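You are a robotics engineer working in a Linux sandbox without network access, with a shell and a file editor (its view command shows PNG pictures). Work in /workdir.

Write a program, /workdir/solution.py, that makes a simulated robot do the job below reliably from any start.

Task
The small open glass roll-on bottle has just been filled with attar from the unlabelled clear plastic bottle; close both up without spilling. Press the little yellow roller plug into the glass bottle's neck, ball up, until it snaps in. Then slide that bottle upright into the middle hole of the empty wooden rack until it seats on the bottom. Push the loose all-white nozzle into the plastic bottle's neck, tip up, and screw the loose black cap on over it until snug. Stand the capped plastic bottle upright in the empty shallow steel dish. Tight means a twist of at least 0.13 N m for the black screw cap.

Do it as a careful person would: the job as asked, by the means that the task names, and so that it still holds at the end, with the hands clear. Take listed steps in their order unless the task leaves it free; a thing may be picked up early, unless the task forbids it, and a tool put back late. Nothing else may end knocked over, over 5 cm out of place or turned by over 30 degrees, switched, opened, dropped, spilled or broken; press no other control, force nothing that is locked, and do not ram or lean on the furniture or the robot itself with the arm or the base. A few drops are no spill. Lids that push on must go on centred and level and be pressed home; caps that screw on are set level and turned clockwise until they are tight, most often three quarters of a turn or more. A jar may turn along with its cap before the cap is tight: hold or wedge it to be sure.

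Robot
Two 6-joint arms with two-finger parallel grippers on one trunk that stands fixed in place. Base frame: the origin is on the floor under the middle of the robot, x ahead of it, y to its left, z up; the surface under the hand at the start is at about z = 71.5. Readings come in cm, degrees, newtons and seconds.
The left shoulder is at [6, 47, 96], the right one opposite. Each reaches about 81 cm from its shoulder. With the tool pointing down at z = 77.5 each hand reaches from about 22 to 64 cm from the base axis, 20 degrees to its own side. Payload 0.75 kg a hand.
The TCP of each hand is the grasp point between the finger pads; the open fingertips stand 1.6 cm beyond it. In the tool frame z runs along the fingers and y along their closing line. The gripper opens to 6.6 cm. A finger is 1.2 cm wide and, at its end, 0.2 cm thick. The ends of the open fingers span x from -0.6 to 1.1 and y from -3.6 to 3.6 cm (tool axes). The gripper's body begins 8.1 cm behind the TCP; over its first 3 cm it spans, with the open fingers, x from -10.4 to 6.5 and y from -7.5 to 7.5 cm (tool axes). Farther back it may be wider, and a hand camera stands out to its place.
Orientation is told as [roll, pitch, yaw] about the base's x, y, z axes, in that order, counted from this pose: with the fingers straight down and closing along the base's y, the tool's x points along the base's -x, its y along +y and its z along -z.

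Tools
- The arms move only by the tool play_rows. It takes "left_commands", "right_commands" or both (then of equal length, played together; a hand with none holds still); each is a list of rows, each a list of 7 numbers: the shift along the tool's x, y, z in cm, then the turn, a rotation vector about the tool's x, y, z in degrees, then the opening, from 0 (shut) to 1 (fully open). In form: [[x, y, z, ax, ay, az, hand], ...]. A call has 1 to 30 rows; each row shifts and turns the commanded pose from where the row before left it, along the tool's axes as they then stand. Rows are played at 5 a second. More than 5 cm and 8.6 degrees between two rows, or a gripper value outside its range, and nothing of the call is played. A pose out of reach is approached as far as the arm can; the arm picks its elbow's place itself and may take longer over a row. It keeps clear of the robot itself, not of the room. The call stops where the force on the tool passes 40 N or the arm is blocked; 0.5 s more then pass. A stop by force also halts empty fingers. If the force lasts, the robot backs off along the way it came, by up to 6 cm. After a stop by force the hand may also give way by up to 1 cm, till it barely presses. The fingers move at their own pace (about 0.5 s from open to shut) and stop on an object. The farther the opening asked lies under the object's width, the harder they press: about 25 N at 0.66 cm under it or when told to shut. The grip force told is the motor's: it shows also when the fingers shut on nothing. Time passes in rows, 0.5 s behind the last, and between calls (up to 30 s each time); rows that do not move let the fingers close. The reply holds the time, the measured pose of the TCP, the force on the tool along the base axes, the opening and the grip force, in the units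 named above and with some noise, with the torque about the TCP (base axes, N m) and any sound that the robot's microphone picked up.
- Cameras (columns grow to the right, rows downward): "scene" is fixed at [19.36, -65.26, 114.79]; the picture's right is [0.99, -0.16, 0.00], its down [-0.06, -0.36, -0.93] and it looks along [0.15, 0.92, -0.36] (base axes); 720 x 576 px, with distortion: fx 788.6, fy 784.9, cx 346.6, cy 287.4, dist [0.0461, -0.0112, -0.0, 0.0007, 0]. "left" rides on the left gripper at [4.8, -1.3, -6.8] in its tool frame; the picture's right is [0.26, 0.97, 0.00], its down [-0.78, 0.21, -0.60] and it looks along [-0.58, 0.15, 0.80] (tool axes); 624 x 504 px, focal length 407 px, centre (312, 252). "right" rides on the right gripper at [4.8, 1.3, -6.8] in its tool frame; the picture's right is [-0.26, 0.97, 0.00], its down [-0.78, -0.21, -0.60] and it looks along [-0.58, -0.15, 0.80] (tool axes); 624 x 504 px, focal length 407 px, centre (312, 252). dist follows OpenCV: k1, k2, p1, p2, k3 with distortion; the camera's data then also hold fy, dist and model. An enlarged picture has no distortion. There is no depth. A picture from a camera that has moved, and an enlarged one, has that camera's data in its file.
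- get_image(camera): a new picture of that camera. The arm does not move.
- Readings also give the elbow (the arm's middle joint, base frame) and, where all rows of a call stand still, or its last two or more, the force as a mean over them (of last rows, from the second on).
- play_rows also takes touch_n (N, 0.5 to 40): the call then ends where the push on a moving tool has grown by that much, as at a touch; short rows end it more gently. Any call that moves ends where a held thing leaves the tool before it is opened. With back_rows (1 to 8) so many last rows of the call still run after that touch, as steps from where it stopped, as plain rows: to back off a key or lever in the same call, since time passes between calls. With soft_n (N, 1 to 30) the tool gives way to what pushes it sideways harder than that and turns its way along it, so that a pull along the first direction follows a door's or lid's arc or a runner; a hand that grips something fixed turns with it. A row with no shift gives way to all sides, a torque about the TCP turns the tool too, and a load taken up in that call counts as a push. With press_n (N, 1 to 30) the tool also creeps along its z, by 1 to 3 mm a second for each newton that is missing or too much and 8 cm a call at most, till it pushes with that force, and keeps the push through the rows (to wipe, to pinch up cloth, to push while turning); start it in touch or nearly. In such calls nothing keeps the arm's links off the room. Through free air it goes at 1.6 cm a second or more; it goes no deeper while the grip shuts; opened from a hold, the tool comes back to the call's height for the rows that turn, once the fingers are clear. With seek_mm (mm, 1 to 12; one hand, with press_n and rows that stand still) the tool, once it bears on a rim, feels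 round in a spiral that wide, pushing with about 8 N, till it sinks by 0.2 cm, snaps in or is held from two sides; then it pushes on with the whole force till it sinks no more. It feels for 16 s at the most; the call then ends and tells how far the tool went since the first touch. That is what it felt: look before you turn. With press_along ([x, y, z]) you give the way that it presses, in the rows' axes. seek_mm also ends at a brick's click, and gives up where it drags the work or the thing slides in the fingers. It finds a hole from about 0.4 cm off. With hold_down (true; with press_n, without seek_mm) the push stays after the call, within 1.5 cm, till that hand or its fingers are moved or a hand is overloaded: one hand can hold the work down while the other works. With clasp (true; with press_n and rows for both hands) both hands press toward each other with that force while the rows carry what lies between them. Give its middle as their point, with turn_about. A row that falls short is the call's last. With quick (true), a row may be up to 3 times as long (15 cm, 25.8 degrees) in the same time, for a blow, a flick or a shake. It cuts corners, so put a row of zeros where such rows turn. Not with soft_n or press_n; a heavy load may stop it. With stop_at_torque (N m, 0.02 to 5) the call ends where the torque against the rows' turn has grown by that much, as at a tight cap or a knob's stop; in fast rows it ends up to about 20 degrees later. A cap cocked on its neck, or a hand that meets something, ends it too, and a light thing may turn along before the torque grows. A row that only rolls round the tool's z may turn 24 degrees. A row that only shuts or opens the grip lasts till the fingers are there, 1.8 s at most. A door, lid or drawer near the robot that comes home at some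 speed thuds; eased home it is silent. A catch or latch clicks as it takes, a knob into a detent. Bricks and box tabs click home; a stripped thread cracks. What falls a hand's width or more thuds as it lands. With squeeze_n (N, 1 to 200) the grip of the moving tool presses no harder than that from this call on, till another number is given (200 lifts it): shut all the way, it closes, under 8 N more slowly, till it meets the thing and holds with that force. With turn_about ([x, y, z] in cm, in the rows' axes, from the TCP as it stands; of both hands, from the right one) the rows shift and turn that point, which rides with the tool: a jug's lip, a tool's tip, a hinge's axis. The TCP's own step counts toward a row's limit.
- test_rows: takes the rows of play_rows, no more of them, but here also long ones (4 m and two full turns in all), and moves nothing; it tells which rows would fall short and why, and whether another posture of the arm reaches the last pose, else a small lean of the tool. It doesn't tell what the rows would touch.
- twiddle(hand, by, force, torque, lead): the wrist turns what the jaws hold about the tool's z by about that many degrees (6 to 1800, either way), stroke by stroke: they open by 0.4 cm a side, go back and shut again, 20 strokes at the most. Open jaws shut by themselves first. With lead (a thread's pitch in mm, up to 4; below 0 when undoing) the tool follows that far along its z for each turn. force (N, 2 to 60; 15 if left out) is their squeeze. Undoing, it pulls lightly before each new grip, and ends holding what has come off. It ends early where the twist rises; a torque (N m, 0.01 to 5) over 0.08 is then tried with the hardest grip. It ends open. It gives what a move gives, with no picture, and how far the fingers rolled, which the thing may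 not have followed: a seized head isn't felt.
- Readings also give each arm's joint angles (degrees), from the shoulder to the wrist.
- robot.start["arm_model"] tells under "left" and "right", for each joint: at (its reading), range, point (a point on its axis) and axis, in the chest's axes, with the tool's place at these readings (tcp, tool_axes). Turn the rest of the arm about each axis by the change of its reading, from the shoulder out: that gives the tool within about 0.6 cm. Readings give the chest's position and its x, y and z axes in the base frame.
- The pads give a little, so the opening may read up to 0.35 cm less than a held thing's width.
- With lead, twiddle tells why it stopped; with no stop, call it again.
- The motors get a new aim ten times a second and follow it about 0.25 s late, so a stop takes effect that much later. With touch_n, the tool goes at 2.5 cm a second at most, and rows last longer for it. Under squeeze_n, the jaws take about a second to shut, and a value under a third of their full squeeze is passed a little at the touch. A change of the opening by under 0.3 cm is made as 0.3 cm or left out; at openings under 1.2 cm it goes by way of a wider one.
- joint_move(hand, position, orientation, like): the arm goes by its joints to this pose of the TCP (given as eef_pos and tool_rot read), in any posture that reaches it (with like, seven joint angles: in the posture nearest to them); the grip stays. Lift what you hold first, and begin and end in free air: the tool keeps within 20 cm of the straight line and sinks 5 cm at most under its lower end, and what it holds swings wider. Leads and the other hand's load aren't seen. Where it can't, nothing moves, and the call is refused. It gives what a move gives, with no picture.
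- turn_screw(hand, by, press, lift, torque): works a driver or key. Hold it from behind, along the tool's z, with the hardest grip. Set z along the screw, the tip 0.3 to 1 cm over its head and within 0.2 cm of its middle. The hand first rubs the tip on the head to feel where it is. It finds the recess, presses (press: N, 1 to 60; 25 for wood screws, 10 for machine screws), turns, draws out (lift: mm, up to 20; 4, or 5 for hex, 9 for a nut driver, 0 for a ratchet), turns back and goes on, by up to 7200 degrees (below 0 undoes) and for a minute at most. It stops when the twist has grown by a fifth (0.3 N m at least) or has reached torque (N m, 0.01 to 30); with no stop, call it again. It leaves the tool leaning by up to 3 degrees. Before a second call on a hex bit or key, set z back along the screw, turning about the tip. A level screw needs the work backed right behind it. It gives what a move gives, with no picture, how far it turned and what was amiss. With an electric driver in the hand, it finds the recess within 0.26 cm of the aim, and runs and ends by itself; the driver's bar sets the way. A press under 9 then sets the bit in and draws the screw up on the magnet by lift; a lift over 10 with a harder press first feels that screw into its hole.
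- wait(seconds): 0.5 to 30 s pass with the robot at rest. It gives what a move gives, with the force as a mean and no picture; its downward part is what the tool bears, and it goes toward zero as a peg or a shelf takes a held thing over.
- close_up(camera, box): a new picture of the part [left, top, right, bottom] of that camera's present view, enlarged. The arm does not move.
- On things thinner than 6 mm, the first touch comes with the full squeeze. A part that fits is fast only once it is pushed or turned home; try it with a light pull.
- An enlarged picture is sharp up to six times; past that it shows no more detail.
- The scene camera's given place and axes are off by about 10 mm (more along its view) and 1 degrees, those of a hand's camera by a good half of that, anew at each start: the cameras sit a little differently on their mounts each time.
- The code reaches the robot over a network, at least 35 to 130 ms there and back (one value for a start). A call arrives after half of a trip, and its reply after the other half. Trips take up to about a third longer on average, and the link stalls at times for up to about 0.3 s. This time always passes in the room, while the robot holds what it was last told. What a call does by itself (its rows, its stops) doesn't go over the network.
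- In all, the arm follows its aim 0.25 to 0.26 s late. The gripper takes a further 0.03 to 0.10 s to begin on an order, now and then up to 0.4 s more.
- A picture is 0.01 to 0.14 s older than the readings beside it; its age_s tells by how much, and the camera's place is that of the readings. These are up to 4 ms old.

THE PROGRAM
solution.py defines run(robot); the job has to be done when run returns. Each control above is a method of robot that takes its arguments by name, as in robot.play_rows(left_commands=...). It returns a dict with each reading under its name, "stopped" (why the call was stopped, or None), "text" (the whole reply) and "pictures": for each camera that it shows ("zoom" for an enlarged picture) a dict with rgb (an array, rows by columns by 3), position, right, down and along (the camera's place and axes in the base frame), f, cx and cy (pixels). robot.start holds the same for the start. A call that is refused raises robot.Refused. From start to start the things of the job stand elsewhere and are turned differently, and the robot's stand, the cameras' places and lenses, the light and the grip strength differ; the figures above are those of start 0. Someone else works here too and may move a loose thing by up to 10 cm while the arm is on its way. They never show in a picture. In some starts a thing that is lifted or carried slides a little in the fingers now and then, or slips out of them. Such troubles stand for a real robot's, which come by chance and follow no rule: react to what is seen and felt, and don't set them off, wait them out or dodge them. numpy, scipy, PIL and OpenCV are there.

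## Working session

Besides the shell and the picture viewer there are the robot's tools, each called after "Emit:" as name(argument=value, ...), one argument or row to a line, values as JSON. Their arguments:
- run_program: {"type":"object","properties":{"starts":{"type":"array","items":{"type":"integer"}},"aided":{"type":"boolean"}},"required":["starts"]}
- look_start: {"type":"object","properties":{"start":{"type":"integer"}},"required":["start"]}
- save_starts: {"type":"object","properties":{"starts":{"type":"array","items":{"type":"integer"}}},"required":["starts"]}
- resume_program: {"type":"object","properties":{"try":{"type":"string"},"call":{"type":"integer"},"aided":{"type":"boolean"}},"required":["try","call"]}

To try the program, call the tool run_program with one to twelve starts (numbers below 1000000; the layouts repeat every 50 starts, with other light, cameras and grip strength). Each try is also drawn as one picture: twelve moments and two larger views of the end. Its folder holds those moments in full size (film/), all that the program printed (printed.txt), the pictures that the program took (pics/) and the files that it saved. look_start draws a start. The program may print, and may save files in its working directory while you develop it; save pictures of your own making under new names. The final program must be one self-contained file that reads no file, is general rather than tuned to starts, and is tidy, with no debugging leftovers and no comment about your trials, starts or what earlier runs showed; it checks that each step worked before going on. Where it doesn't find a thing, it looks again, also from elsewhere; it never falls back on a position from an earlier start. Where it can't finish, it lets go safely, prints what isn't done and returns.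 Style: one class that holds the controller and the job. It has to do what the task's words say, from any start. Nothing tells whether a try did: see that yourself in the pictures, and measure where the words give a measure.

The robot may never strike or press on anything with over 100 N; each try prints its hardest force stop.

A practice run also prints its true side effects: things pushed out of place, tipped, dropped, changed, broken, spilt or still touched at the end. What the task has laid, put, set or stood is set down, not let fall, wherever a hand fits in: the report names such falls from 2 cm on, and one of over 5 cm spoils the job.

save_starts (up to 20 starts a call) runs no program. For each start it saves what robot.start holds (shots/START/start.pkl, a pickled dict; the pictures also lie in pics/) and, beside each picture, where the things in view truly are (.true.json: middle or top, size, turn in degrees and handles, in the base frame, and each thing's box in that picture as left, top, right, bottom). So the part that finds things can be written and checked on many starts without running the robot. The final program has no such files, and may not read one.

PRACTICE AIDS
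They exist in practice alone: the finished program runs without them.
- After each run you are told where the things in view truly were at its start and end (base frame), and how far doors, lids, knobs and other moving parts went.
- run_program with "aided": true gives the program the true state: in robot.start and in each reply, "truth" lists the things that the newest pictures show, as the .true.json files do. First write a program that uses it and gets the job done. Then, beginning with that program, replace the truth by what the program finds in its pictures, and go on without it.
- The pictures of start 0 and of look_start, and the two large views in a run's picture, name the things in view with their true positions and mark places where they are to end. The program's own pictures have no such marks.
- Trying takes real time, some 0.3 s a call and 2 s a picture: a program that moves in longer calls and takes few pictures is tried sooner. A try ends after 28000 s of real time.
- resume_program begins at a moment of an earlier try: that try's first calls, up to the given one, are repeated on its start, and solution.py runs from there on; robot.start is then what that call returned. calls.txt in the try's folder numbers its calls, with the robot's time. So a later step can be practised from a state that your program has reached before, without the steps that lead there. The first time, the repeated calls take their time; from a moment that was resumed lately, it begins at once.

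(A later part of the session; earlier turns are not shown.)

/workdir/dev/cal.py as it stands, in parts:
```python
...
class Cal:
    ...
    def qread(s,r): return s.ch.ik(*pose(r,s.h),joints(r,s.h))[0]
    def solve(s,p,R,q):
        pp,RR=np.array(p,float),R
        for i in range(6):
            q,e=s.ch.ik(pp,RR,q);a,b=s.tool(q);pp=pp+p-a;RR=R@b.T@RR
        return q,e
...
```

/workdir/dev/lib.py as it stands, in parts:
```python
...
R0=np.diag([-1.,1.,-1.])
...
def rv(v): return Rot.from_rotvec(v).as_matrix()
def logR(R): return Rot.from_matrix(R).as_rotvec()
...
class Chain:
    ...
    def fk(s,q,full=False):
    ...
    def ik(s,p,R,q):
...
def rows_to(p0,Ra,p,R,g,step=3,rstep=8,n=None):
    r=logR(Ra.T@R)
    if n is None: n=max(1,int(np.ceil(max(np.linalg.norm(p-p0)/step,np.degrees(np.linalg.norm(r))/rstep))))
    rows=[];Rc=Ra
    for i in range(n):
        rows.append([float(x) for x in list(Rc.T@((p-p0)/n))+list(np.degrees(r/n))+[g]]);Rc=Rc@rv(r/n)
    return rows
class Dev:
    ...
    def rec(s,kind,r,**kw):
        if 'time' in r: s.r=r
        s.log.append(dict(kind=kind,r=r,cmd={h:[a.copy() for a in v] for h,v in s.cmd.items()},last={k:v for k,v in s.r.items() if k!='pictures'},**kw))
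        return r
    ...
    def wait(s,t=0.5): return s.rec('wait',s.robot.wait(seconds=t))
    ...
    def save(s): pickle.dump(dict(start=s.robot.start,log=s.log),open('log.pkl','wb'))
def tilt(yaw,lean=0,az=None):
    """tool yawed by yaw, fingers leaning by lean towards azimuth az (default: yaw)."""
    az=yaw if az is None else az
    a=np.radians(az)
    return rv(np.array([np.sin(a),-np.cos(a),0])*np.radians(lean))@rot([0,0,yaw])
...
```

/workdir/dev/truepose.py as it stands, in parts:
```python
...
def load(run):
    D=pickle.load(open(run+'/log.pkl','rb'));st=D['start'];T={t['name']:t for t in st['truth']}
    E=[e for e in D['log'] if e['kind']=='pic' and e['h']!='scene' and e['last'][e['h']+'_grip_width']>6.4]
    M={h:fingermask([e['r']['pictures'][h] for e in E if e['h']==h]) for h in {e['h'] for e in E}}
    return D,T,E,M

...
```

View /workdir/m1.png

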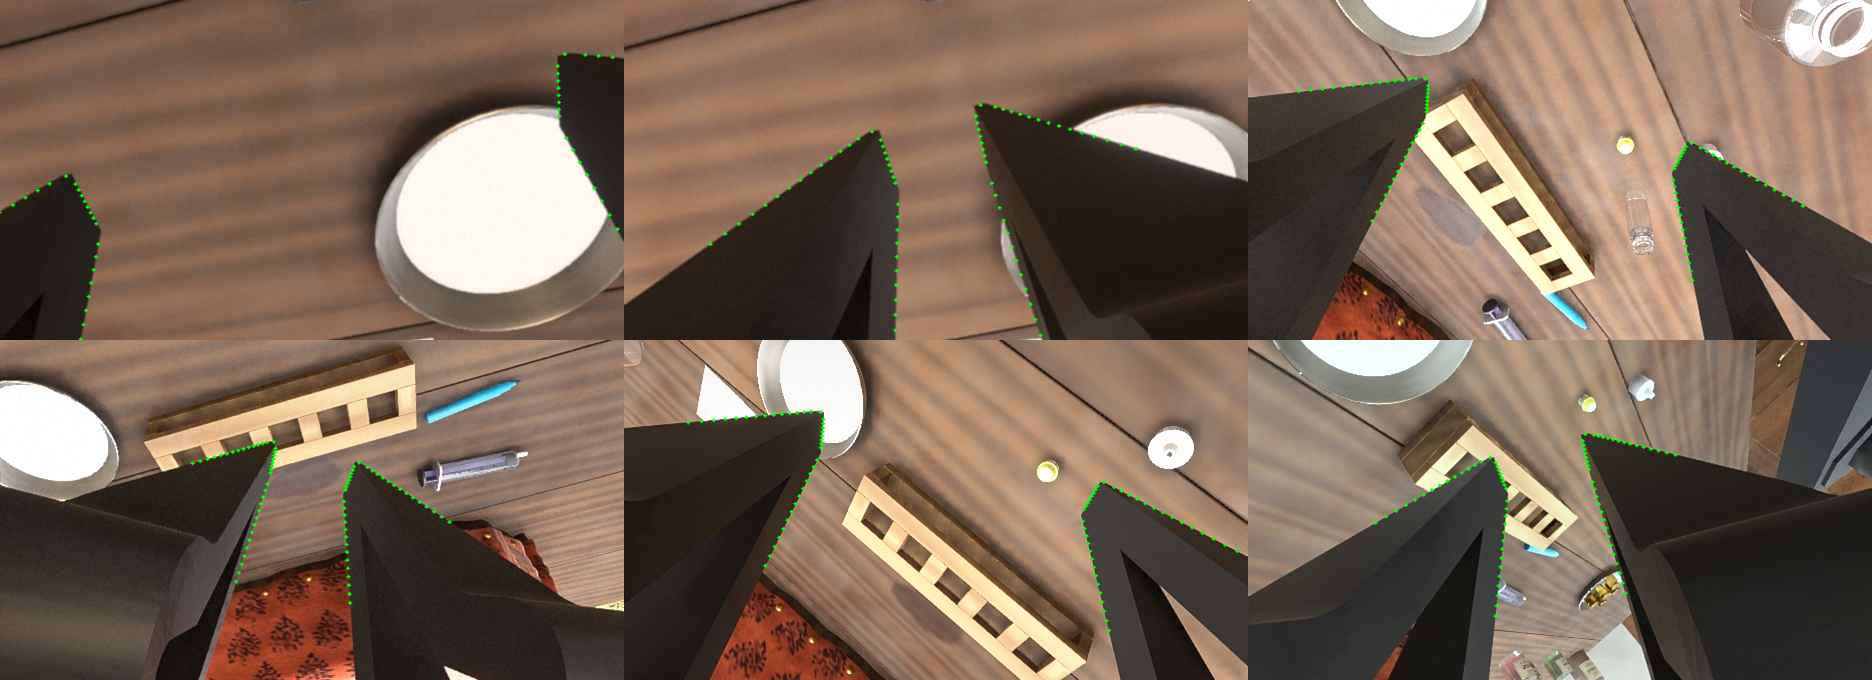

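```bash
cd /workdir
cat > dev/mot.py <<'E'
import sys; sys.path.insert(0,'/workdir/dev')
from cal import *
import itertools
DM={(0,'left'):[-0.005,-0.076,-0.105],(0,'right'):[0.047,0.091,0.091],(2,'left'):[0.006,0.041,-0.058],(2,'right'):[-0.079,-0.048,0.09]}
TIP=np.array([.31,0,1.68])
SUB=[list(c) for n in range(1,7) for c in itertools.combinations(range(6),n)]
class Arm:
    band=np.radians([.1,1.1,.3,.2,.2,.22]);noise=np.radians([.06,.13,.2,.1,.12,.12])
    def __init__(s,d,h,start):
        s.d=d;s.h=h;s.C=Cal(d.robot.start if 'arm_model' in d.robot.start else d.st0,h,pickle.load(open(f'/workdir/dev/cal_{start}.pkl','rb'))[h]);s.ch=s.C.ch;s.off=-np.array(DM[start,h])
        s.q=s.C.qread(d.r);s.qc=s.ch.ik(*d.cmd[h],s.q)[0];s.mid=np.radians([0,-1.3,-.35,0,0,0]);s.g=1.;s.n=0
    def tool(s,q=None):
        p,R=s.C.tool(s.q if q is None else q);return p+R@s.off,R
    def at(s,pt=TIP): p,R=s.tool();return p+R@pt
    def play(s,Q,**kw):
        rows=[];cur=s.ch.fk(s.qc)
        for q in Q:
            nx=s.ch.fk(q);rows+=rows_to(*cur,*nx,s.g,step=4,rstep=8);cur=nx
        for i in range(0,len(rows),30):
            r=s.d.robot.play_rows(**{s.h+'_commands':rows[i:i+30]},**kw);s.d.rec('q',r,h=s.h);s.n+=1
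            if r['stopped']: break
        s.qc=Q[-1].copy();s.q=s.C.qread(r);return r
    def step(s,dq,active=None,n=1,hold=0,**kw):
        active=np.abs(dq)>1e-6 if active is None else active
        sg=np.sign(dq);rest=np.clip(s.qc-s.q-s.mid,-.6*s.band,.6*s.band)
        lag=s.mid+np.where(active,sg*s.band,rest);q0=s.q.copy()
        r=s.play([q0+dq*(i+1)/n+lag for i in range(n)]+[q0+dq+lag]*hold,**kw)
        if not r['stopped']: s.mid+=np.where(active,.6*(s.qc-s.q-lag),0)
        return r
    def move(s,p,R,pt=TIP,speed=2.,**kw):
        p0,R1=s.tool();a=p0+R1@pt;w=logR(R@R1.T);p=np.array(p,float)
        n=max(1,int(np.ceil(max(np.linalg.norm(p-a)/speed,np.degrees(np.linalg.norm(w))/6))));Q=[s.q]
        for i in range(1,n+1):
            Ri=rv(w*i/n)@R1;q,e=s.C.solve(a+(p-a)*i/n-Ri@(pt+s.off),Ri,Q[-1]);Q.append(q)
        Q=np.array(Q);lag=s.mid+s.band*np.clip(np.diff(Q,axis=0)/1e-3,-1,1)
        r=s.play(list(Q[1:]+lag)+[Q[-1]+lag[-1]]*(n>2),**kw)
        if not r['stopped']: s.mid+=.6*(s.qc-s.q-lag[-1])
        return r
    def servo(s,p,R,pt=TIP,tol=.03,tolz=.08,tolr=1.2,tries=12,out=None):
        p=np.array(p,float)
        for k in range(tries+1):
            p0,R1=s.tool();a=p0+R1@pt;e=np.r_[p-a,logR(R@R1.T)]
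            if out: print('    e',e[:3],np.degrees(e[3:]),file=out)
            if k==tries or (np.hypot(*e[:2])<tol and abs(e[2])<tolz and np.degrees(np.linalg.norm(e[3:]))<tolr): break
            _,_,J,_,_=s.ch.fk(s.q,True);J=J.copy();J[:3]+=np.cross(J[3:].T,R1@pt).T
            W=1/np.r_[tol,tol,tolz,[np.radians(tolr)*.8]*3];A=J*W[:,None];b=e*W;best=None
            for S in SUB:
                x=np.linalg.lstsq(A[:,S],b,rcond=None)[0];c=((A[:,S]@x-b)**2).sum()+.25*((A[:,S]*s.noise[S])**2).sum()
                if best is None or c<best[0]: best=(c,S,x)
            dq=np.zeros(6);dq[best[1]]=best[2];q0=s.q.copy();s.step(dq)
            if out: print('      want',np.degrees(dq),'got',np.degrees(s.q-q0),'mid',np.degrees(s.mid),file=out)
        return k,e
    def grip(s,w,**kw):
        s.g=w/6.6;return s.play([s.qc],**kw)
E
cat > solution.py <<'E'
import sys; sys.path.insert(0,'/workdir/dev')
from mot import *
def run(robot):
    s=0 if robot.start['left_eef_pos'][0]>39 else 2
    d=Dev(robot);out=open('o.txt','w');A={h:Arm(d,h,s) for h in('left','right')}
    rng=np.random.default_rng(0)
    for h,sg in(('right',-1),('left',1)):
        A[h].move([30,35*sg,95],R0,speed=4)
    for h,sg in(('right',-1),('left',1)):
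        a=A[h]
        for i in range(4):
            p=np.array([rng.uniform(28,42),sg*rng.uniform(0,15),86]);R=tilt(rng.uniform(-60,60))
            a.move(p,R,speed=3);ks=[]
            for dz in(-1,-1.6,-1.9,-2.1,-2.3,-2.5):
                a.move(p+[0,0,dz],R);e0=p+[0,0,dz]-a.at()
                k,e=a.servo(p+[0,0,dz],R,out=out if i==0 and dz>-2 else None)
                print(h,i,dz,'first',e0,'its',k,e[:3],np.degrees(e[3:]),file=out)
        a.move([30,35*sg,95],R0,speed=4)
    d.save()
E
```

```text
(no output)
```

Emit:
run_program(
  starts=[0],
  aided=true,
)

```text
start 0: the program ran to its end; ended at 354 s after 425 calls; force stops 0; side effects: none; picture: runs/009_start0/film.png
truly, at the start (base frame, cm): roller plug middle [43.0, 11.0, 72.3], turned -90.0 degrees; roll-on bottle middle [44.4, 16.1, 74.8], turned 35.0 degrees; third rack hole top [53.0, 11.0, 72.3], turned -90.0 degrees; plain plastic bottle middle [30.7, 6.2, 76.1], turned 74.0 degrees; steel drip dish middle [49.5, -6.0, 72.4], turned -90.0 degrees; black screw cap middle [38.0, -11.0, 72.8], turned -90.0 degrees; white nozzle middle [38.0, 15.0, 72.6], turned -90.0 degrees; bottle rack middle [53.0, 11.0, 73.0], turned -90.0 degrees; tester card middle [58.0, -14.0, 71.5], turned -95.0 degrees; felt pen middle [56.4, 26.1, 71.9], turned 8.0 degrees; syringe middle [63.5, 27.2, 72.4], turned -96.0 degrees; syringe plunger middle [63.4, 25.4, 72.4], slid to -0.0 (shut 0.0, open 5.8); gold cap middle [55.0, 50.2, 73.0], turned -90.0 degrees; small glass beaker middle [59.0, -28.0, 74.4], turned -90.0 degrees; gold cap middle [57.5, 51.0, 73.0], turned -90.0 degrees; gold cap middle [56.0, 53.1, 73.0], turned -90.0 degrees
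truly, at the end (base frame, cm): roller plug middle [43.0, 11.0, 72.3], turned -90.0 degrees; roll-on bottle middle [44.4, 16.1, 74.8], turned 35.0 degrees; third rack hole top [53.0, 11.0, 72.3], turned -90.0 degrees; plain plastic bottle middle [30.7, 6.2, 76.1], turned 74.0 degrees; steel drip dish middle [49.5, -6.0, 72.4], turned -90.0 degrees; tester card middle [36.0, -50.0, 71.5], turned -90.0 degrees; white nozzle middle [38.0, 15.0, 72.6], turned -90.0 degrees; black screw cap middle [38.0, -11.0, 72.8], turned -90.0 degrees; felt pen middle [56.4, 26.1, 71.9], turned 8.0 degrees; small glass beaker middle [59.0, -28.0, 74.4], turned -90.0 degrees; gold cap middle [55.0, 50.2, 73.0], turned -90.0 degrees; gold cap middle [56.0, 53.1, 73.0], turned -90.0 degrees; sponge middle [61.0, -39.5, 72.8]; gold cap middle [57.5, 51.0, 73.0], turned -90.0 degrees; steel cap dish middle [57.5, 51.0, 72.3], turned -90.0 degrees; bottle rack middle [53.0, 11.0, 73.0], turned -90.0 degrees
truly, parts that move: syringe plunger slides from 0 (shut) to 58 (open) mm: -0 at the start, -0 to -0 on the way, -0 at the end
```

```bash
cd /workdir && R=$(ls -d runs/*|tail -1); grep first $R/o.txt; head -40 $R/o.txt | grep -v first
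```

```text
right 0 -1 first [ 0.02 -0.13 -0.17] its 1 [ 0.    0.01 -0.01] [0.45 0.21 0.12]
right 0 -1.6 first [0.2  0.18 0.24] its 12 [-0.15  0.05  0.03] [-0.6   0.68 -0.07]
right 0 -1.9 first [-0.05  0.15  0.29] its 11 [-0.03  0.01 -0.01] [-0.52  0.38 -0.18]
right 0 -2.1 first [ 0.08  0.08 -0.12] its 1 [ 0.02 -0.    0.03] [ 0.09 -0.17  0.03]
right 0 -2.3 first [-0.04  0.02  0.16] its 11 [ 0.03 -0.01  0.01] [ 0.13  0.46 -0.09]
right 0 -2.5 first [ 0.03  0.08 -0.11] its 8 [0.   0.   0.07] [ 0.33 -0.01 -0.09]
right 1 -1 first [-0.03  0.04  0.02] its 4 [-0.01  0.02  0.07] [-0.56  0.43 -0.04]
right 1 -1.6 first [0.09 0.22 0.17] its 12 [ 0.09 -0.06 -0.01] [ 0.09 -0.04 -0.03]
right 1 -1.9 first [-0.   -0.05  0.03] its 7 [ 0.01  0.01 -0.02] [-0.4  -0.5  -0.34]
right 1 -2.1 first [-0.13  0.02  0.12] its 12 [-0.14 -0.14  0.11] [-0.72  0.38 -0.11]
right 1 -2.3 first [0.11 0.06 0.15] its 5 [-0.01  0.02 -0.  ] [-0.05 -0.07  0.02]
right 1 -2.5 first [-0.13 -0.03 -0.03] its 4 [ 0.02 -0.   -0.01] [-0.1  -0.29 -0.08]
right 2 -1 first [ 0.03  0.05 -0.02] its 12 [0.03 0.04 0.01] [-0.44 -0.56 -0.07]
right 2 -1.6 first [-0.13  0.11 -0.02] its 12 [ 0.02 -0.04 -0.14] [0.13 0.38 0.15]
right 2 -1.9 first [ 0.2  -0.13 -0.19] its 12 [-0.04 -0.06  0.07] [-0.06 -0.55 -0.13]
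right 2 -2.1 first [-0.36 -0.08 -0.2 ] its 10 [ 0.01  0.   -0.07] [ 0.31 -0.42  0.05]
right 2 -2.3 first [-0.12 -0.14 -0.15] its 3 [0.01 0.02 0.02] [0.15 0.06 0.11]
right 2 -2.5 first [0.2  0.07 0.09] its 12 [0.03 0.02 0.04] [-0.38  0.31  0.08]
right 3 -1 first [-0.02 -0.07 -0.09] its 7 [ 0.    0.   -0.07] [-0.18  0.16  0.05]
right 3 -1.6 first [0.01 0.13 0.01] its 3 [ 0.02 -0.02  0.05] [-0.14  0.06  0.11]
right 3 -1.9 first [-0.15 -0.07 -0.11] its 12 [-0.07  0.03 -0.06] [0.45 0.18 0.41]
right 3 -2.1 first [-0.03 -0.1  -0.01] its 6 [ 0.01  0.01 -0.  ] [0.15 0.11 0.19]
right 3 -2.3 first [-0.01 -0.09 -0.06] its 8 [ 0.02 -0.01 -0.07] [ 0.01 -0.21 -0.12]
right 3 -2.5 first [-0.19 -0.02 -0.15] its 4 [ 0.02 -0.02 -0.02] [ 0.19 -0.34 -0.03]
left 0 -1 first [-0.14 -0.18  0.1 ] its 12 [-0.16  0.1  -0.24] [-0.13  0.13 -0.08]
left 0 -1.6 first [-0.13  0.18 -0.16] its 4 [0.   0.01 0.07] [-0.36 -0.11  0.28]
left 0 -1.9 first [ 0.03 -0.07  0.09] its 1 [-0.01 -0.02  0.05] [ 0.14  0.27 -0.28]
left 0 -2.1 first [ 0.1   0.03 -0.16] its 1 [0.01 0.03 0.01] [0.03 0.22 0.22]
left 0 -2.3 first [-0.03  0.13 -0.11] its 9 [-0.02 -0.    0.07] [0.67 0.12 0.05]
left 0 -2.5 first [ 0.05 -0.12 -0.06] its 4 [-0.01  0.03  0.07] [ 0.14  0.05 -0.06]
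left 1 -1 first [-0.08  0.2  -0.42] its 12 [-0.03 -0.05  0.04] [-0.06  0.1  -0.03]
left 1 -1.6 first [ 0.15 -0.06  0.14] its 8 [ 0.01 -0.02 -0.05] [0.61 0.38 0.1 ]
left 1 -1.9 first [ 0.06 -0.13  0.14] its 2 [-0.01  0.   -0.07] [-0.07  0.18  0.22]
left 1 -2.1 first [-0.03  0.07 -0.03] its 3 [-0.02 -0.   -0.03] [-0.11 -0.22 -0.18]
left 1 -2.3 first [-0.12  0.1  -0.08] its 6 [-0.03 -0.01  0.  ] [0.2  0.6  0.15]
left 1 -2.5 first [0.18 0.03 0.08] its 12 [ 0.05 -0.03 -0.04] [ 0.38 -0.07 -0.06]
left 2 -1 first [-0.03  0.08 -0.09] its 12 [ 0.   -0.14  0.09] [0.32 0.33 0.36]
left 2 -1.6 first [ 0.24 -0.4   0.37] its 1 [ 0.03 -0.   -0.05] [ 0.48 -0.05 -0.15]
left 2 -1.9 first [-0.06 -0.11 -0.08] its 12 [ 0.06  0.08 -0.06] [ 0.53 -0.49  0.14]
left 2 -2.1 first [-0.02 -0.07  0.13] its 12 [ 0.03  0.01 -0.04] [-0.04 -0.19  0.06]
left 2 -2.3 first [-0.14  0.06 -0.25] its 9 [ 0.    0.   -0.05] [-0.24 -0.23 -0.34]
left 2 -2.5 first [-0.08 -0.03 -0.04] its 10 [-0.02 -0.01 -0.07] [ 0.28  0.25 -0.19]
left 3 -1 first [-0.01 -0.13 -0.03] its 4 [-0.03 -0.01  0.05] [ 0.66 -0.08  0.1 ]
left 3 -1.6 first [-0.01 -0.16  0.03] its 3 [-0.01  0.   -0.03] [ 0.37 -0.1  -0.17]
left 3 -1.9 first [ 0.13 -0.02  0.05] its 12 [-0.03  0.04 -0.02] [-0.76  0.11  0.05]
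left 3 -2.1 first [-0.04  0.13 -0.29] its 4 [ 0.   -0.    0.01] [-0.1   0.03 -0.04]
left 3 -2.3 first [0.04 0.13 0.05] its 12 [ 0.04 -0.01  0.03] [-0.09 -0.28 -0.04]
left 3 -2.5 first [0.03 0.04 0.01] its 11 [-0.   -0.01 -0.02] [ 0.13 -0.   -0.02]
    e [ 0.02 -0.13 -0.17] [ 0.13 -0.01 -0.07]
      want [ 0.    0.18  0.   -0.27  0.15  0.12] got [ 0.04 -0.04  0.38 -0.38 -0.22  0.33] mid [-0.1  -0.72  1.16 -0.03 -1.24 -0.02]
    e [ 0.    0.01 -0.01] [0.45 0.21 0.12]
    e [0.2  0.18 0.24] [ 0.52 -0.11  0.15]
      want [ 0.   -0.27  0.   -0.12 -0.54 -0.13] got [-0.09  0.04  0.22  0.05 -0.68 -0.63] mid [-0.19 -0.9   0.86  0.01 -1.15  0.06]
    e [0.06 0.12 0.39] [ 0.16  0.1  -0.37]
      want [ 0.   -0.42  0.    0.06 -0.11  0.37] got [-0.02 -0.75  0.05  0.22 -0.22  0.14] mid [-0.19 -0.7   0.86 -0.08 -1.09  0.2 ]
    e [-0.01 -0.09 -0.29] [-0.71  0.49 -0.15]
      want [ 0.    0.33  0.   -0.12  0.    0.16] got [-0.   -0.03  0.42 -0.09 -0.38  0.31] mid [-0.19 -0.48  0.86 -0.1  -1.09  0.11]
    e [ 0.   -0.01 -0.1 ] [-0.64  0.55  0.14]
      want [0.   0.09 0.   0.   0.   0.  ] got [-0.01  0.17  0.04 -0.29 -0.11 -0.03] mid [-0.19 -0.53  0.86 -0.1  -1.09  0.11]
    e [-0.08  0.08  0.08] [-0.39  0.71  0.03]
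      want [ 0.   -0.07  0.    0.31  0.   -0.1 ] got [-0.    0.06 -0.08  0.2   0.27 -0.06] mid [-0.19 -0.61  0.86 -0.04 -1.09  0.08]
    e [0.02 0.09 0.09] [-0.31  0.41  0.03]
      want [ 0.   -0.1   0.    0.12 -0.16  0.  ] got [-0.01 -0.01 -0.08  0.03 -0.13 -0.11] mid [-0.19 -0.66  0.86  0.02 -1.11  0.08]
    e [-0.03  0.02  0.04] [-0.5   0.52 -0.07]
      want [0.  0.  0.  0.1 0.  0. ] got [-0.01 -0.09  0.13  0.16 -0.2  -0.07] mid [-0.19 -0.66  0.86 -0.02 -1.11  0.08]
    e [-0.01 -0.03  0.02] [-0.72  0.49 -0.07]
      want [0.   0.   0.   0.   0.09 0.14] got [0.01 0.08 0.05 0.01 0.17 0.3 ] mid [-0.19 -0.66  0.86 -0.02 -1.16 -0.01]
    e [0.06 0.05 0.13] [-0.48  0.3   0.22]
      want [ 0.   -0.14  0.   -0.05 -0.12 -0.17] got [ 0.02 -0.18  0.02 -0.21 -0.39 -0.31] mid [-0.19 -0.63  0.86  0.08 -1.    0.08]
    e [-0.09 -0.05 -0.03] [-0.8   0.79 -0.17]
      want [0.   0.   0.   0.1  0.27 0.2 ] got [-0.02 -0.04 -0.2   0.07  0.73  0.28] mid [-0.19 -0.63  0.86  0.09 -1.28  0.03]
    e [ 0.02  0.07 -0.17] [-0.45  0.44  0.14]
      want [ 0.    0.18  0.    0.08 -0.26 -0.14] got [ 0.01  0.12  0.13  0.36 -0.47 -0.22] mid [-0.19 -0.59  0.86 -0.07 -1.15  0.08]
    e [ 0.07 -0.08  0.01] [-0.83  0.3   0.03]
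      want [ 0.   0.   0.  -0.3  0.   0. ] got [-0.1   0.03 -0.02 -0.46 -0.06 -0.06] mid [-0.19 -0.59  0.86  0.03 -1.15  0.08]
    e [-0.15  0.05  0.03] [-0.6   0.68 -0.07]
    e [-0.05  0.15  0.29] [ 0.24 -0.2   0.03]
      want [ 0.   -0.34  0.    0.36  0.   -0.06] got [ 0.02  0.   -0.29  0.46  0.34 -0.01] mid [-0.1  -0.95  0.78 -0.04 -1.11  0.12]
    e [0.08 0.02 0.15] [ 0.01 -0.58  0.14]
      want [ 0.   -0.17  0.   -0.15 -0.09 -0.1 ] got [-0.07 -0.18  0.06 -0.41 -0.05 -0.24] mid [-0.1  -0.94  0.78  0.11 -1.14  0.2 ]
    e [-0.1   0.13  0.01] [ 0.11 -0.17 -0.15]
      want [ 0.    0.    0.    0.43 -0.1   0.  ] got [ 0.01 -0.01  0.41  0.47 -0.66 -0.06] mid [-0.1  -0.94  0.78  0.09 -0.81  0.2 ]
    e [ 0.02 -0.    0.21] [-0.36 -0.37 -0.08]
      want [ 0.   -0.22  0.   -0.05  0.09  0.12] got [ 0.   -0.56  0.35  0.07  0.06  0.39] mid [-0.1  -0.74  0.78  0.02 -0.78  0.04]
    e [ 0.1   0.05 -0.13] [-0.52 -0.33  0.33]
      want [ 0.    0.14  0.   -0.12 -0.35 -0.28] got [ 0.01  0.08  0.36 -0.2  -0.67 -0.36] mid [-0.1  -0.7   0.78  0.07 -0.59  0.08]
```

```bash
cd /workdir && cat > solution.py <<'E'
import sys; sys.path.insert(0,'/workdir/dev')
from mot import *
def run(robot):
    d=Dev(robot);out=open('o.txt','w');h='right'
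    d.jm('left',[30,38,100],R0);d.jm(h,[33,-8,88],R0);a=Arm(d,h,0)
    def show(tag):
        r=d.r;print(tag,'cmd',np.degrees(a.qc-qc0),'q',np.degrees(a.q-q0),'p',np.array(r[h+'_eef_pos'])-p0,'F',r[h+'_wrist_force'],r[h+'_moment'],file=out)
    qc0=a.qc.copy()
    b=np.radians([.2,1.15,-.5,.3,.4,.3]);a.play([qc0+b*k*(-1)**i for i,k in enumerate(np.linspace(2,0,20))]);d.wait(2);a.q=a.C.qread(d.r)
    q0=a.q.copy();p0=np.array(d.r[h+'_eef_pos'])
    for i in range(3): a.play([a.qc]);show('zero')
    for j,steps in((4,[.1]*8+[-.1]*10),(3,[.1]*6+[-.1]*6),(1,[.3]*3+[.1]*8)):
        for s in steps:
            q=a.qc.copy();q[j]+=np.radians(s);a.play([q]);show(j)
    for s,n in((.04,1),(.004,4)):
        for i in range(n):
            r=robot.play_rows(right_commands=[[0,s,0,0,0,0,1]]*30);print(s,np.array(r[h+'_eef_pos'])-p0,file=out)
    d.save()
E
```

```text
(no output)
```

Emit:
run_program(
  starts=[0],
  aided=true,
)

```text
start 0: the program ran to its end; ended at 76 s after 53 calls; force stops 0; side effects: none; picture: runs/010_start0/film.png
truly, at the start (base frame, cm): roller plug middle [43.0, 11.0, 72.3], turned -90.0 degrees; roll-on bottle middle [44.4, 16.1, 74.8], turned 35.0 degrees; third rack hole top [53.0, 11.0, 72.3], turned -90.0 degrees; plain plastic bottle middle [30.7, 6.2, 76.1], turned 74.0 degrees; steel drip dish middle [49.5, -6.0, 72.4], turned -90.0 degrees; black screw cap middle [38.0, -11.0, 72.8], turned -90.0 degrees; white nozzle middle [38.0, 15.0, 72.6], turned -90.0 degrees; bottle rack middle [53.0, 11.0, 73.0], turned -90.0 degrees; tester card middle [58.0, -14.0, 71.5], turned -95.0 degrees; felt pen middle [56.4, 26.1, 71.9], turned 8.0 degrees; syringe middle [63.5, 27.2, 72.4], turned -96.0 degrees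; syringe plunger middle [63.4, 25.4, 72.4], slid to -0.0 (shut 0.0, open 5.8); gold cap middle [55.0, 50.2, 73.0], turned -90.0 degrees; small glass beaker middle [59.0, -28.0, 74.4], turned -90.0 degrees; gold cap middle [57.5, 51.0, 73.0], turned -90.0 degrees; gold cap middle [56.0, 53.1, 73.0], turned -90.0 degrees
truly, at the end (base frame, cm): roller plug middle [43.0, 11.0, 72.3], turned -90.0 degrees; roll-on bottle middle [44.4, 16.1, 74.8], turned 35.0 degrees; third rack hole top [53.0, 11.0, 72.3], turned -90.0 degrees; plain plastic bottle middle [30.7, 6.2, 76.1], turned 74.0 degrees; steel drip dish middle [49.5, -6.0, 72.4], turned -90.0 degrees; black screw cap middle [38.0, -11.0, 72.8], turned -90.0 degrees; bottle rack middle [53.0, 11.0, 73.0], turned -90.0 degrees; tester card middle [58.0, -14.0, 71.5], turned -95.0 degrees; small glass beaker middle [59.0, -28.0, 74.4], turned -90.0 degrees; gold cap middle [55.0, 50.2, 73.0], turned -90.0 degrees; gold cap middle [56.0, 53.1, 73.0], turned -90.0 degrees; gold cap middle [57.5, 51.0, 73.0], turned -90.0 degrees; felt pen middle [56.4, 26.1, 71.9], turned 8.0 degrees; steel cap dish middle [57.5, 51.0, 72.3], turned -90.0 degrees; gold cap middle [60.0, 50.2, 73.0], turned -90.0 degrees; gold cap middle [59.0, 53.1, 73.0], turned -90.0 degrees
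truly, parts that move: syringe plunger slides from 0 (shut) to 58 (open) mm: -0 at the start, -0 to -0 on the way, -0 at the end
jm left [ 30  38 100] [0. 0. 0.] -> [30.07, 37.94, 99.54] [0.5, 1.5, 0.2] [10.2, -5.4, 4.2] 1.3 None
jm right [33 -8 88] [0. 0. 0.] -> [32.92, -8.32, 86.76] [-1.2, 1.1, 0.2] [7.5, 9.0, 1.1] 2.5 None
```

```bash
cd /workdir && R=$(ls -d runs/*|tail -1); sed 's/  */ /g' $R/o.txt
```

```text
zero cmd [0. 0. 0. 0. 0. 0.] q [-0. -0.01 -0.01 -0. 0.02 0. ] p [0. 0. 0.01] F [1.9, 2.3, 0.2] [-0.18, 0.2, -0.05]
zero cmd [0. 0. 0. 0. 0. 0.] q [-0. 0.02 -0.05 -0. 0.03 -0. ] p [0.01 0.01 0.01] F [1.8, 1.4, -0.1] [-0.17, 0.22, -0.01]
zero cmd [0. 0. 0. 0. 0. 0.] q [-0.03 -0.04 0.04 0.06 -0.09 -0.05] p [0.01 0.01 0.01] F [1.5, 2.1, 0.6] [-0.19, 0.18, -0.05]
4 cmd [0. 0. 0. 0. 0.1 0. ] q [-0.03 -0.04 0.04 0.06 -0.09 -0.05] p [0.01 0.01 0.01] F [1.8, 1.6, -0.8] [-0.14, 0.2, 0.01]
4 cmd [0. 0. 0. 0. 0.2 0. ] q [-0.02 -0.05 0.06 0.06 -0.09 -0.04] p [0. 0.01 0.01] F [6.2, 7.9, -0.1] [-0.12, 0.19, -0.02]
4 cmd [0. 0. 0. 0. 0.3 0. ] q [ 0. -0.01 -0.01 0. 0.02 -0. ] p [0. 0. 0.01] F [6.1, 7.8, 0.2] [-0.1, 0.18, -0.05]
4 cmd [0. 0. 0. 0. 0.4 0. ] q [-0.03 -0.07 0.29 0.11 -0.02 -0.08] p [-0.09 -0.11 -0.08] F [5.4, 7.0, -0.3] [-0.14, 0.02, 0.05]
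4 cmd [0. 0. 0. 0. 0.5 0. ] q [-0. -0.07 0.3 0.12 -0.03 -0.05] p [-0.11 -0.1 -0.08] F [4.1, 5.4, -1.1] [-0.05, -0.06, 0.03]
4 cmd [0. 0. 0. 0. 0.6 0. ] q [ 0.01 -0.08 0.31 0.12 -0.04 -0.04] p [-0.12 -0.1 -0.08] F [3.0, 4.4, -0.6] [-0.01, -0.1, -0.01]
4 cmd [0. 0. 0. 0. 0.7 0. ] q [-0.04 -0.01 0.13 0.16 0.72 -0.11] p [-0.2 -0.25 -0.04] F [-6.5, -8.0, -4.1] [0.34, -0.24, -0.02]
4 cmd [0. 0. 0. 0. 0.8 0. ] q [-0.04 -0.03 0.14 0.16 0.72 -0.12] p [-0.2 -0.26 -0.03] F [1.0, 0.0, -1.8] [0.09, -0.11, -0.02]
4 cmd [0. 0. 0. 0. 0.7 0. ] q [-0.04 -0.04 0.14 0.16 0.74 -0.12] p [-0.2 -0.26 -0.02] F [0.0, 0.8, -1.9] [0.08, -0.05, 0.01]
4 cmd [0. 0. 0. 0. 0.6 0. ] q [-0.04 -0.03 0.1 0.16 0.77 -0.11] p [-0.2 -0.25 -0.01] F [0.5, -0.2, -1.8] [0.08, -0.07, -0.03]
4 cmd [0. 0. 0. 0. 0.5 0. ] q [-0.02 -0.12 0.27 0.17 0.33 -0.1 ] p [-0.17 -0.18 -0.02] F [5.7, 8.2, 0.8] [-0.34, 0.28, 0.03]
4 cmd [0. 0. 0. 0. 0.4 0. ] q [-0.01 -0.17 0.35 0.14 0.16 -0.07] p [-0.16 -0.16 -0.02] F [4.0, 7.0, 1.1] [-0.35, 0.28, 0.0]
4 cmd [0. 0. 0. 0. 0.3 0. ] q [-0.01 -0.15 0.3 0.14 0.18 -0.07] p [-0.15 -0.15 -0.02] F [4.2, 5.2, 0.7] [-0.36, 0.31, -0.03]
4 cmd [0. 0. 0. 0. 0.2 0. ] q [-0.03 -0.2 0.39 0.2 0.06 -0.12] p [-0.15 -0.15 -0.02] F [-5.5, -6.5, -2.1] [-0.02, 0.03, -0.03]
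4 cmd [0. 0. 0. 0. 0.1 0. ] q [-0.04 -0.19 0.33 0.2 0.11 -0.12] p [-0.14 -0.14 0. ] F [-4.7, -6.1, -0.9] [-0.05, 0.06, -0.01]
4 cmd [0. 0. 0. 0. 0. 0.] q [-0. -0.09 0.18 0.12 0.11 -0.05] p [-0.1 -0.08 -0.01] F [-5.4, -8.2, -1.4] [0.07, -0.06, 0.0]
4 cmd [ 0. 0. 0. 0. -0.1 0. ] q [-0.05 -0.11 0.25 0.18 -0.39 -0.12] p [-0.01 0.02 -0.03] F [5.4, 11.0, 0.6] [-0.36, 0.24, 0.01]
4 cmd [ 0. 0. 0. 0. -0.2 0. ] q [-0.05 -0.17 0.4 0.16 -0.61 -0.11] p [ 0. 0.02 -0.05] F [7.1, 9.9, 1.5] [-0.35, 0.24, -0.01]
3 cmd [ 0. 0. 0. 0.1 -0.2 0. ] q [-0.05 -0.17 0.4 0.16 -0.61 -0.11] p [ 0. 0.02 -0.05] F [3.3, 4.5, 0.1] [-0.25, 0.18, 0.01]
3 cmd [ 0. 0. 0. 0.2 -0.2 0. ] q [-0.04 -0.18 0.42 0.16 -0.62 -0.1 ] p [-0.01 0.02 -0.05] F [4.0, 4.2, 1.2] [-0.2, 0.17, 0.06]
3 cmd [ 0. 0. 0. 0.3 -0.2 0. ] q [-0.04 -0.18 0.42 0.16 -0.62 -0.1 ] p [-0.01 0.02 -0.05] F [4.5, 3.8, 0.9] [-0.24, 0.17, 0.0]
3 cmd [ 0. 0. 0. 0.4 -0.2 0. ] q [-0.03 -0.2 0.44 0.16 -0.63 -0.09] p [-0.02 0.02 -0.05] F [3.5, 3.8, 1.0] [-0.2, 0.18, 0.04]
3 cmd [ 0. 0. 0. 0.5 -0.2 0. ] q [-0.01 -0.18 0.39 0.25 -0.54 -0.01] p [-0.06 0.04 -0.04] F [-4.3, -7.5, -3.9] [0.3, -0.32, 0.04]
3 cmd [ 0. 0. 0. 0.6 -0.2 0. ] q [-0.01 -0.16 0.34 0.25 -0.5 -0.01] p [-0.05 0.05 -0.03] F [-4.5, -5.9, -4.0] [0.29, -0.33, 0.05]
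3 cmd [ 0. 0. 0. 0.5 -0.2 0. ] q [-0.01 -0.16 0.3 0.25 -0.48 -0. ] p [-0.05 0.06 -0.02] F [1.1, 0.4, -0.3] [-0.04, -0.09, 0.06]
3 cmd [ 0. 0. 0. 0.4 -0.2 0. ] q [-0. -0.15 0.3 0.25 -0.48 -0.1 ] p [-0.05 0.06 -0.02] F [0.3, 0.7, -1.5] [-0.04, -0.09, 0.06]
3 cmd [ 0. 0. 0. 0.3 -0.2 0. ] q [-0.01 -0.16 0.3 0.25 -0.46 -0. ] p [-0.05 0.06 -0.01] F [-2.0, -2.4, -1.7] [0.11, -0.15, -0.01]
3 cmd [ 0. 0. 0. 0.2 -0.2 0. ] q [-0.07 -0.14 0.24 0.33 -0.37 -0.2 ] p [-0.03 0.04 0. ] F [-5.2, -7.3, -4.0] [0.33, -0.34, -0.02]
3 cmd [ 0. 0. 0. 0.1 -0.2 0. ] q [-0.04 -0.16 0.26 0.25 -0.42 -0.14] p [-0.02 0.05 0.01] F [-2.3, -2.1, -2.1] [0.24, -0.24, 0.03]
3 cmd [ 0. 0. 0. 0. -0.2 0. ] q [-0.08 -0.17 0.25 0.24 -0.41 -0.18] p [0.01 0.03 0.02] F [3.0, 4.4, 0.4] [-0.24, 0.33, 0.01]
1 cmd [ 0. 0.3 0. 0. -0.2 0. ] q [-0.07 -0.15 0.19 0.24 -0.37 -0.16] p [0.01 0.05 0.03] F [-6.8, -10.6, -2.2] [0.31, -0.22, 0.0]
1 cmd [ 0. 0.6 0. 0. -0.2 0. ] q [-0.07 -0.16 0.17 0.24 -0.34 -0.16] p [0.01 0.05 0.05] F [0.5, 0.6, 2.3] [-0.4, 0.23, 0.0]
1 cmd [ 0. 0.9 0. 0. -0.2 0. ] q [-0.04 -0.12 0.09 0.09 -0.28 -0.08] p [0.04 0.05 0.05] F [-2.0, -2.9, 3.2] [0.02, 0.15, 0.01]
1 cmd [ 0. 1. 0. 0. -0.2 0. ] q [-0.04 -0.13 0.15 0.09 -0.33 -0.07] p [0.03 0.04 0.03] F [-1.5, -4.0, 3.5] [0.02, 0.13, 0.02]
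1 cmd [ 0. 1.1 0. 0. -0.2 0. ] q [-0.04 -0.12 0.16 0.09 -0.34 -0.07] p [0.03 0.04 0.02] F [-2.2, -2.9, 3.1] [0.02, 0.16, -0.01]
1 cmd [ 0. 1.2 0. 0. -0.2 0. ] q [-0. -0.12 0.23 0.07 -0.56 -0.02] p [ 0.03 0.08 -0.02] F [2.7, 3.4, 5.0] [-0.32, 0.28, 0.0]
1 cmd [ 0. 1.3 0. 0. -0.2 0. ] q [-0.01 -0.07 0.24 0.07 -0.61 -0.03] p [ 0.04 0.08 -0.06] F [1.3, 1.9, 5.7] [-0.28, 0.3, -0.05]
1 cmd [ 0. 1.4 0. 0. -0.2 0. ] q [ 0.04 0.44 0.31 0.06 -0.47 0.01] p [-0.09 -0.04 -0.51] F [-7.2, -12.4, 0.7] [0.26, -0.31, 0.0]
1 cmd [ 0. 1.5 0. 0. -0.2 0. ] q [ 0.05 0.45 0.29 0.06 -0.46 0.02] p [-0.09 -0.03 -0.51] F [-6.6, -8.9, 0.9] [0.15, -0.19, 0.04]
1 cmd [ 0. 1.6 0. 0. -0.2 0. ] q [ 0.04 0.47 0.28 0.06 -0.47 0.01] p [-0.08 -0.03 -0.52] F [-5.7, -9.3, 0.8] [0.14, -0.12, -0.01]
1 cmd [ 0. 1.7 0. 0. -0.2 0. ] q [-0.01 0.62 0.3 0.08 -0.5 -0.05] p [-0.07 -0.07 -0.65] F [-5.1, -7.5, 2.0] [-0.14, 0.04, 0.01]
0.04 [-0.03 0.99 -0.78]
0.004 [-0.06 1.06 -0.78]
0.004 [-0.07 1.08 -0.81]
0.004 [-0.08 1.08 -0.86]
0.004 [-0.09 1.08 -0.9 ]
```

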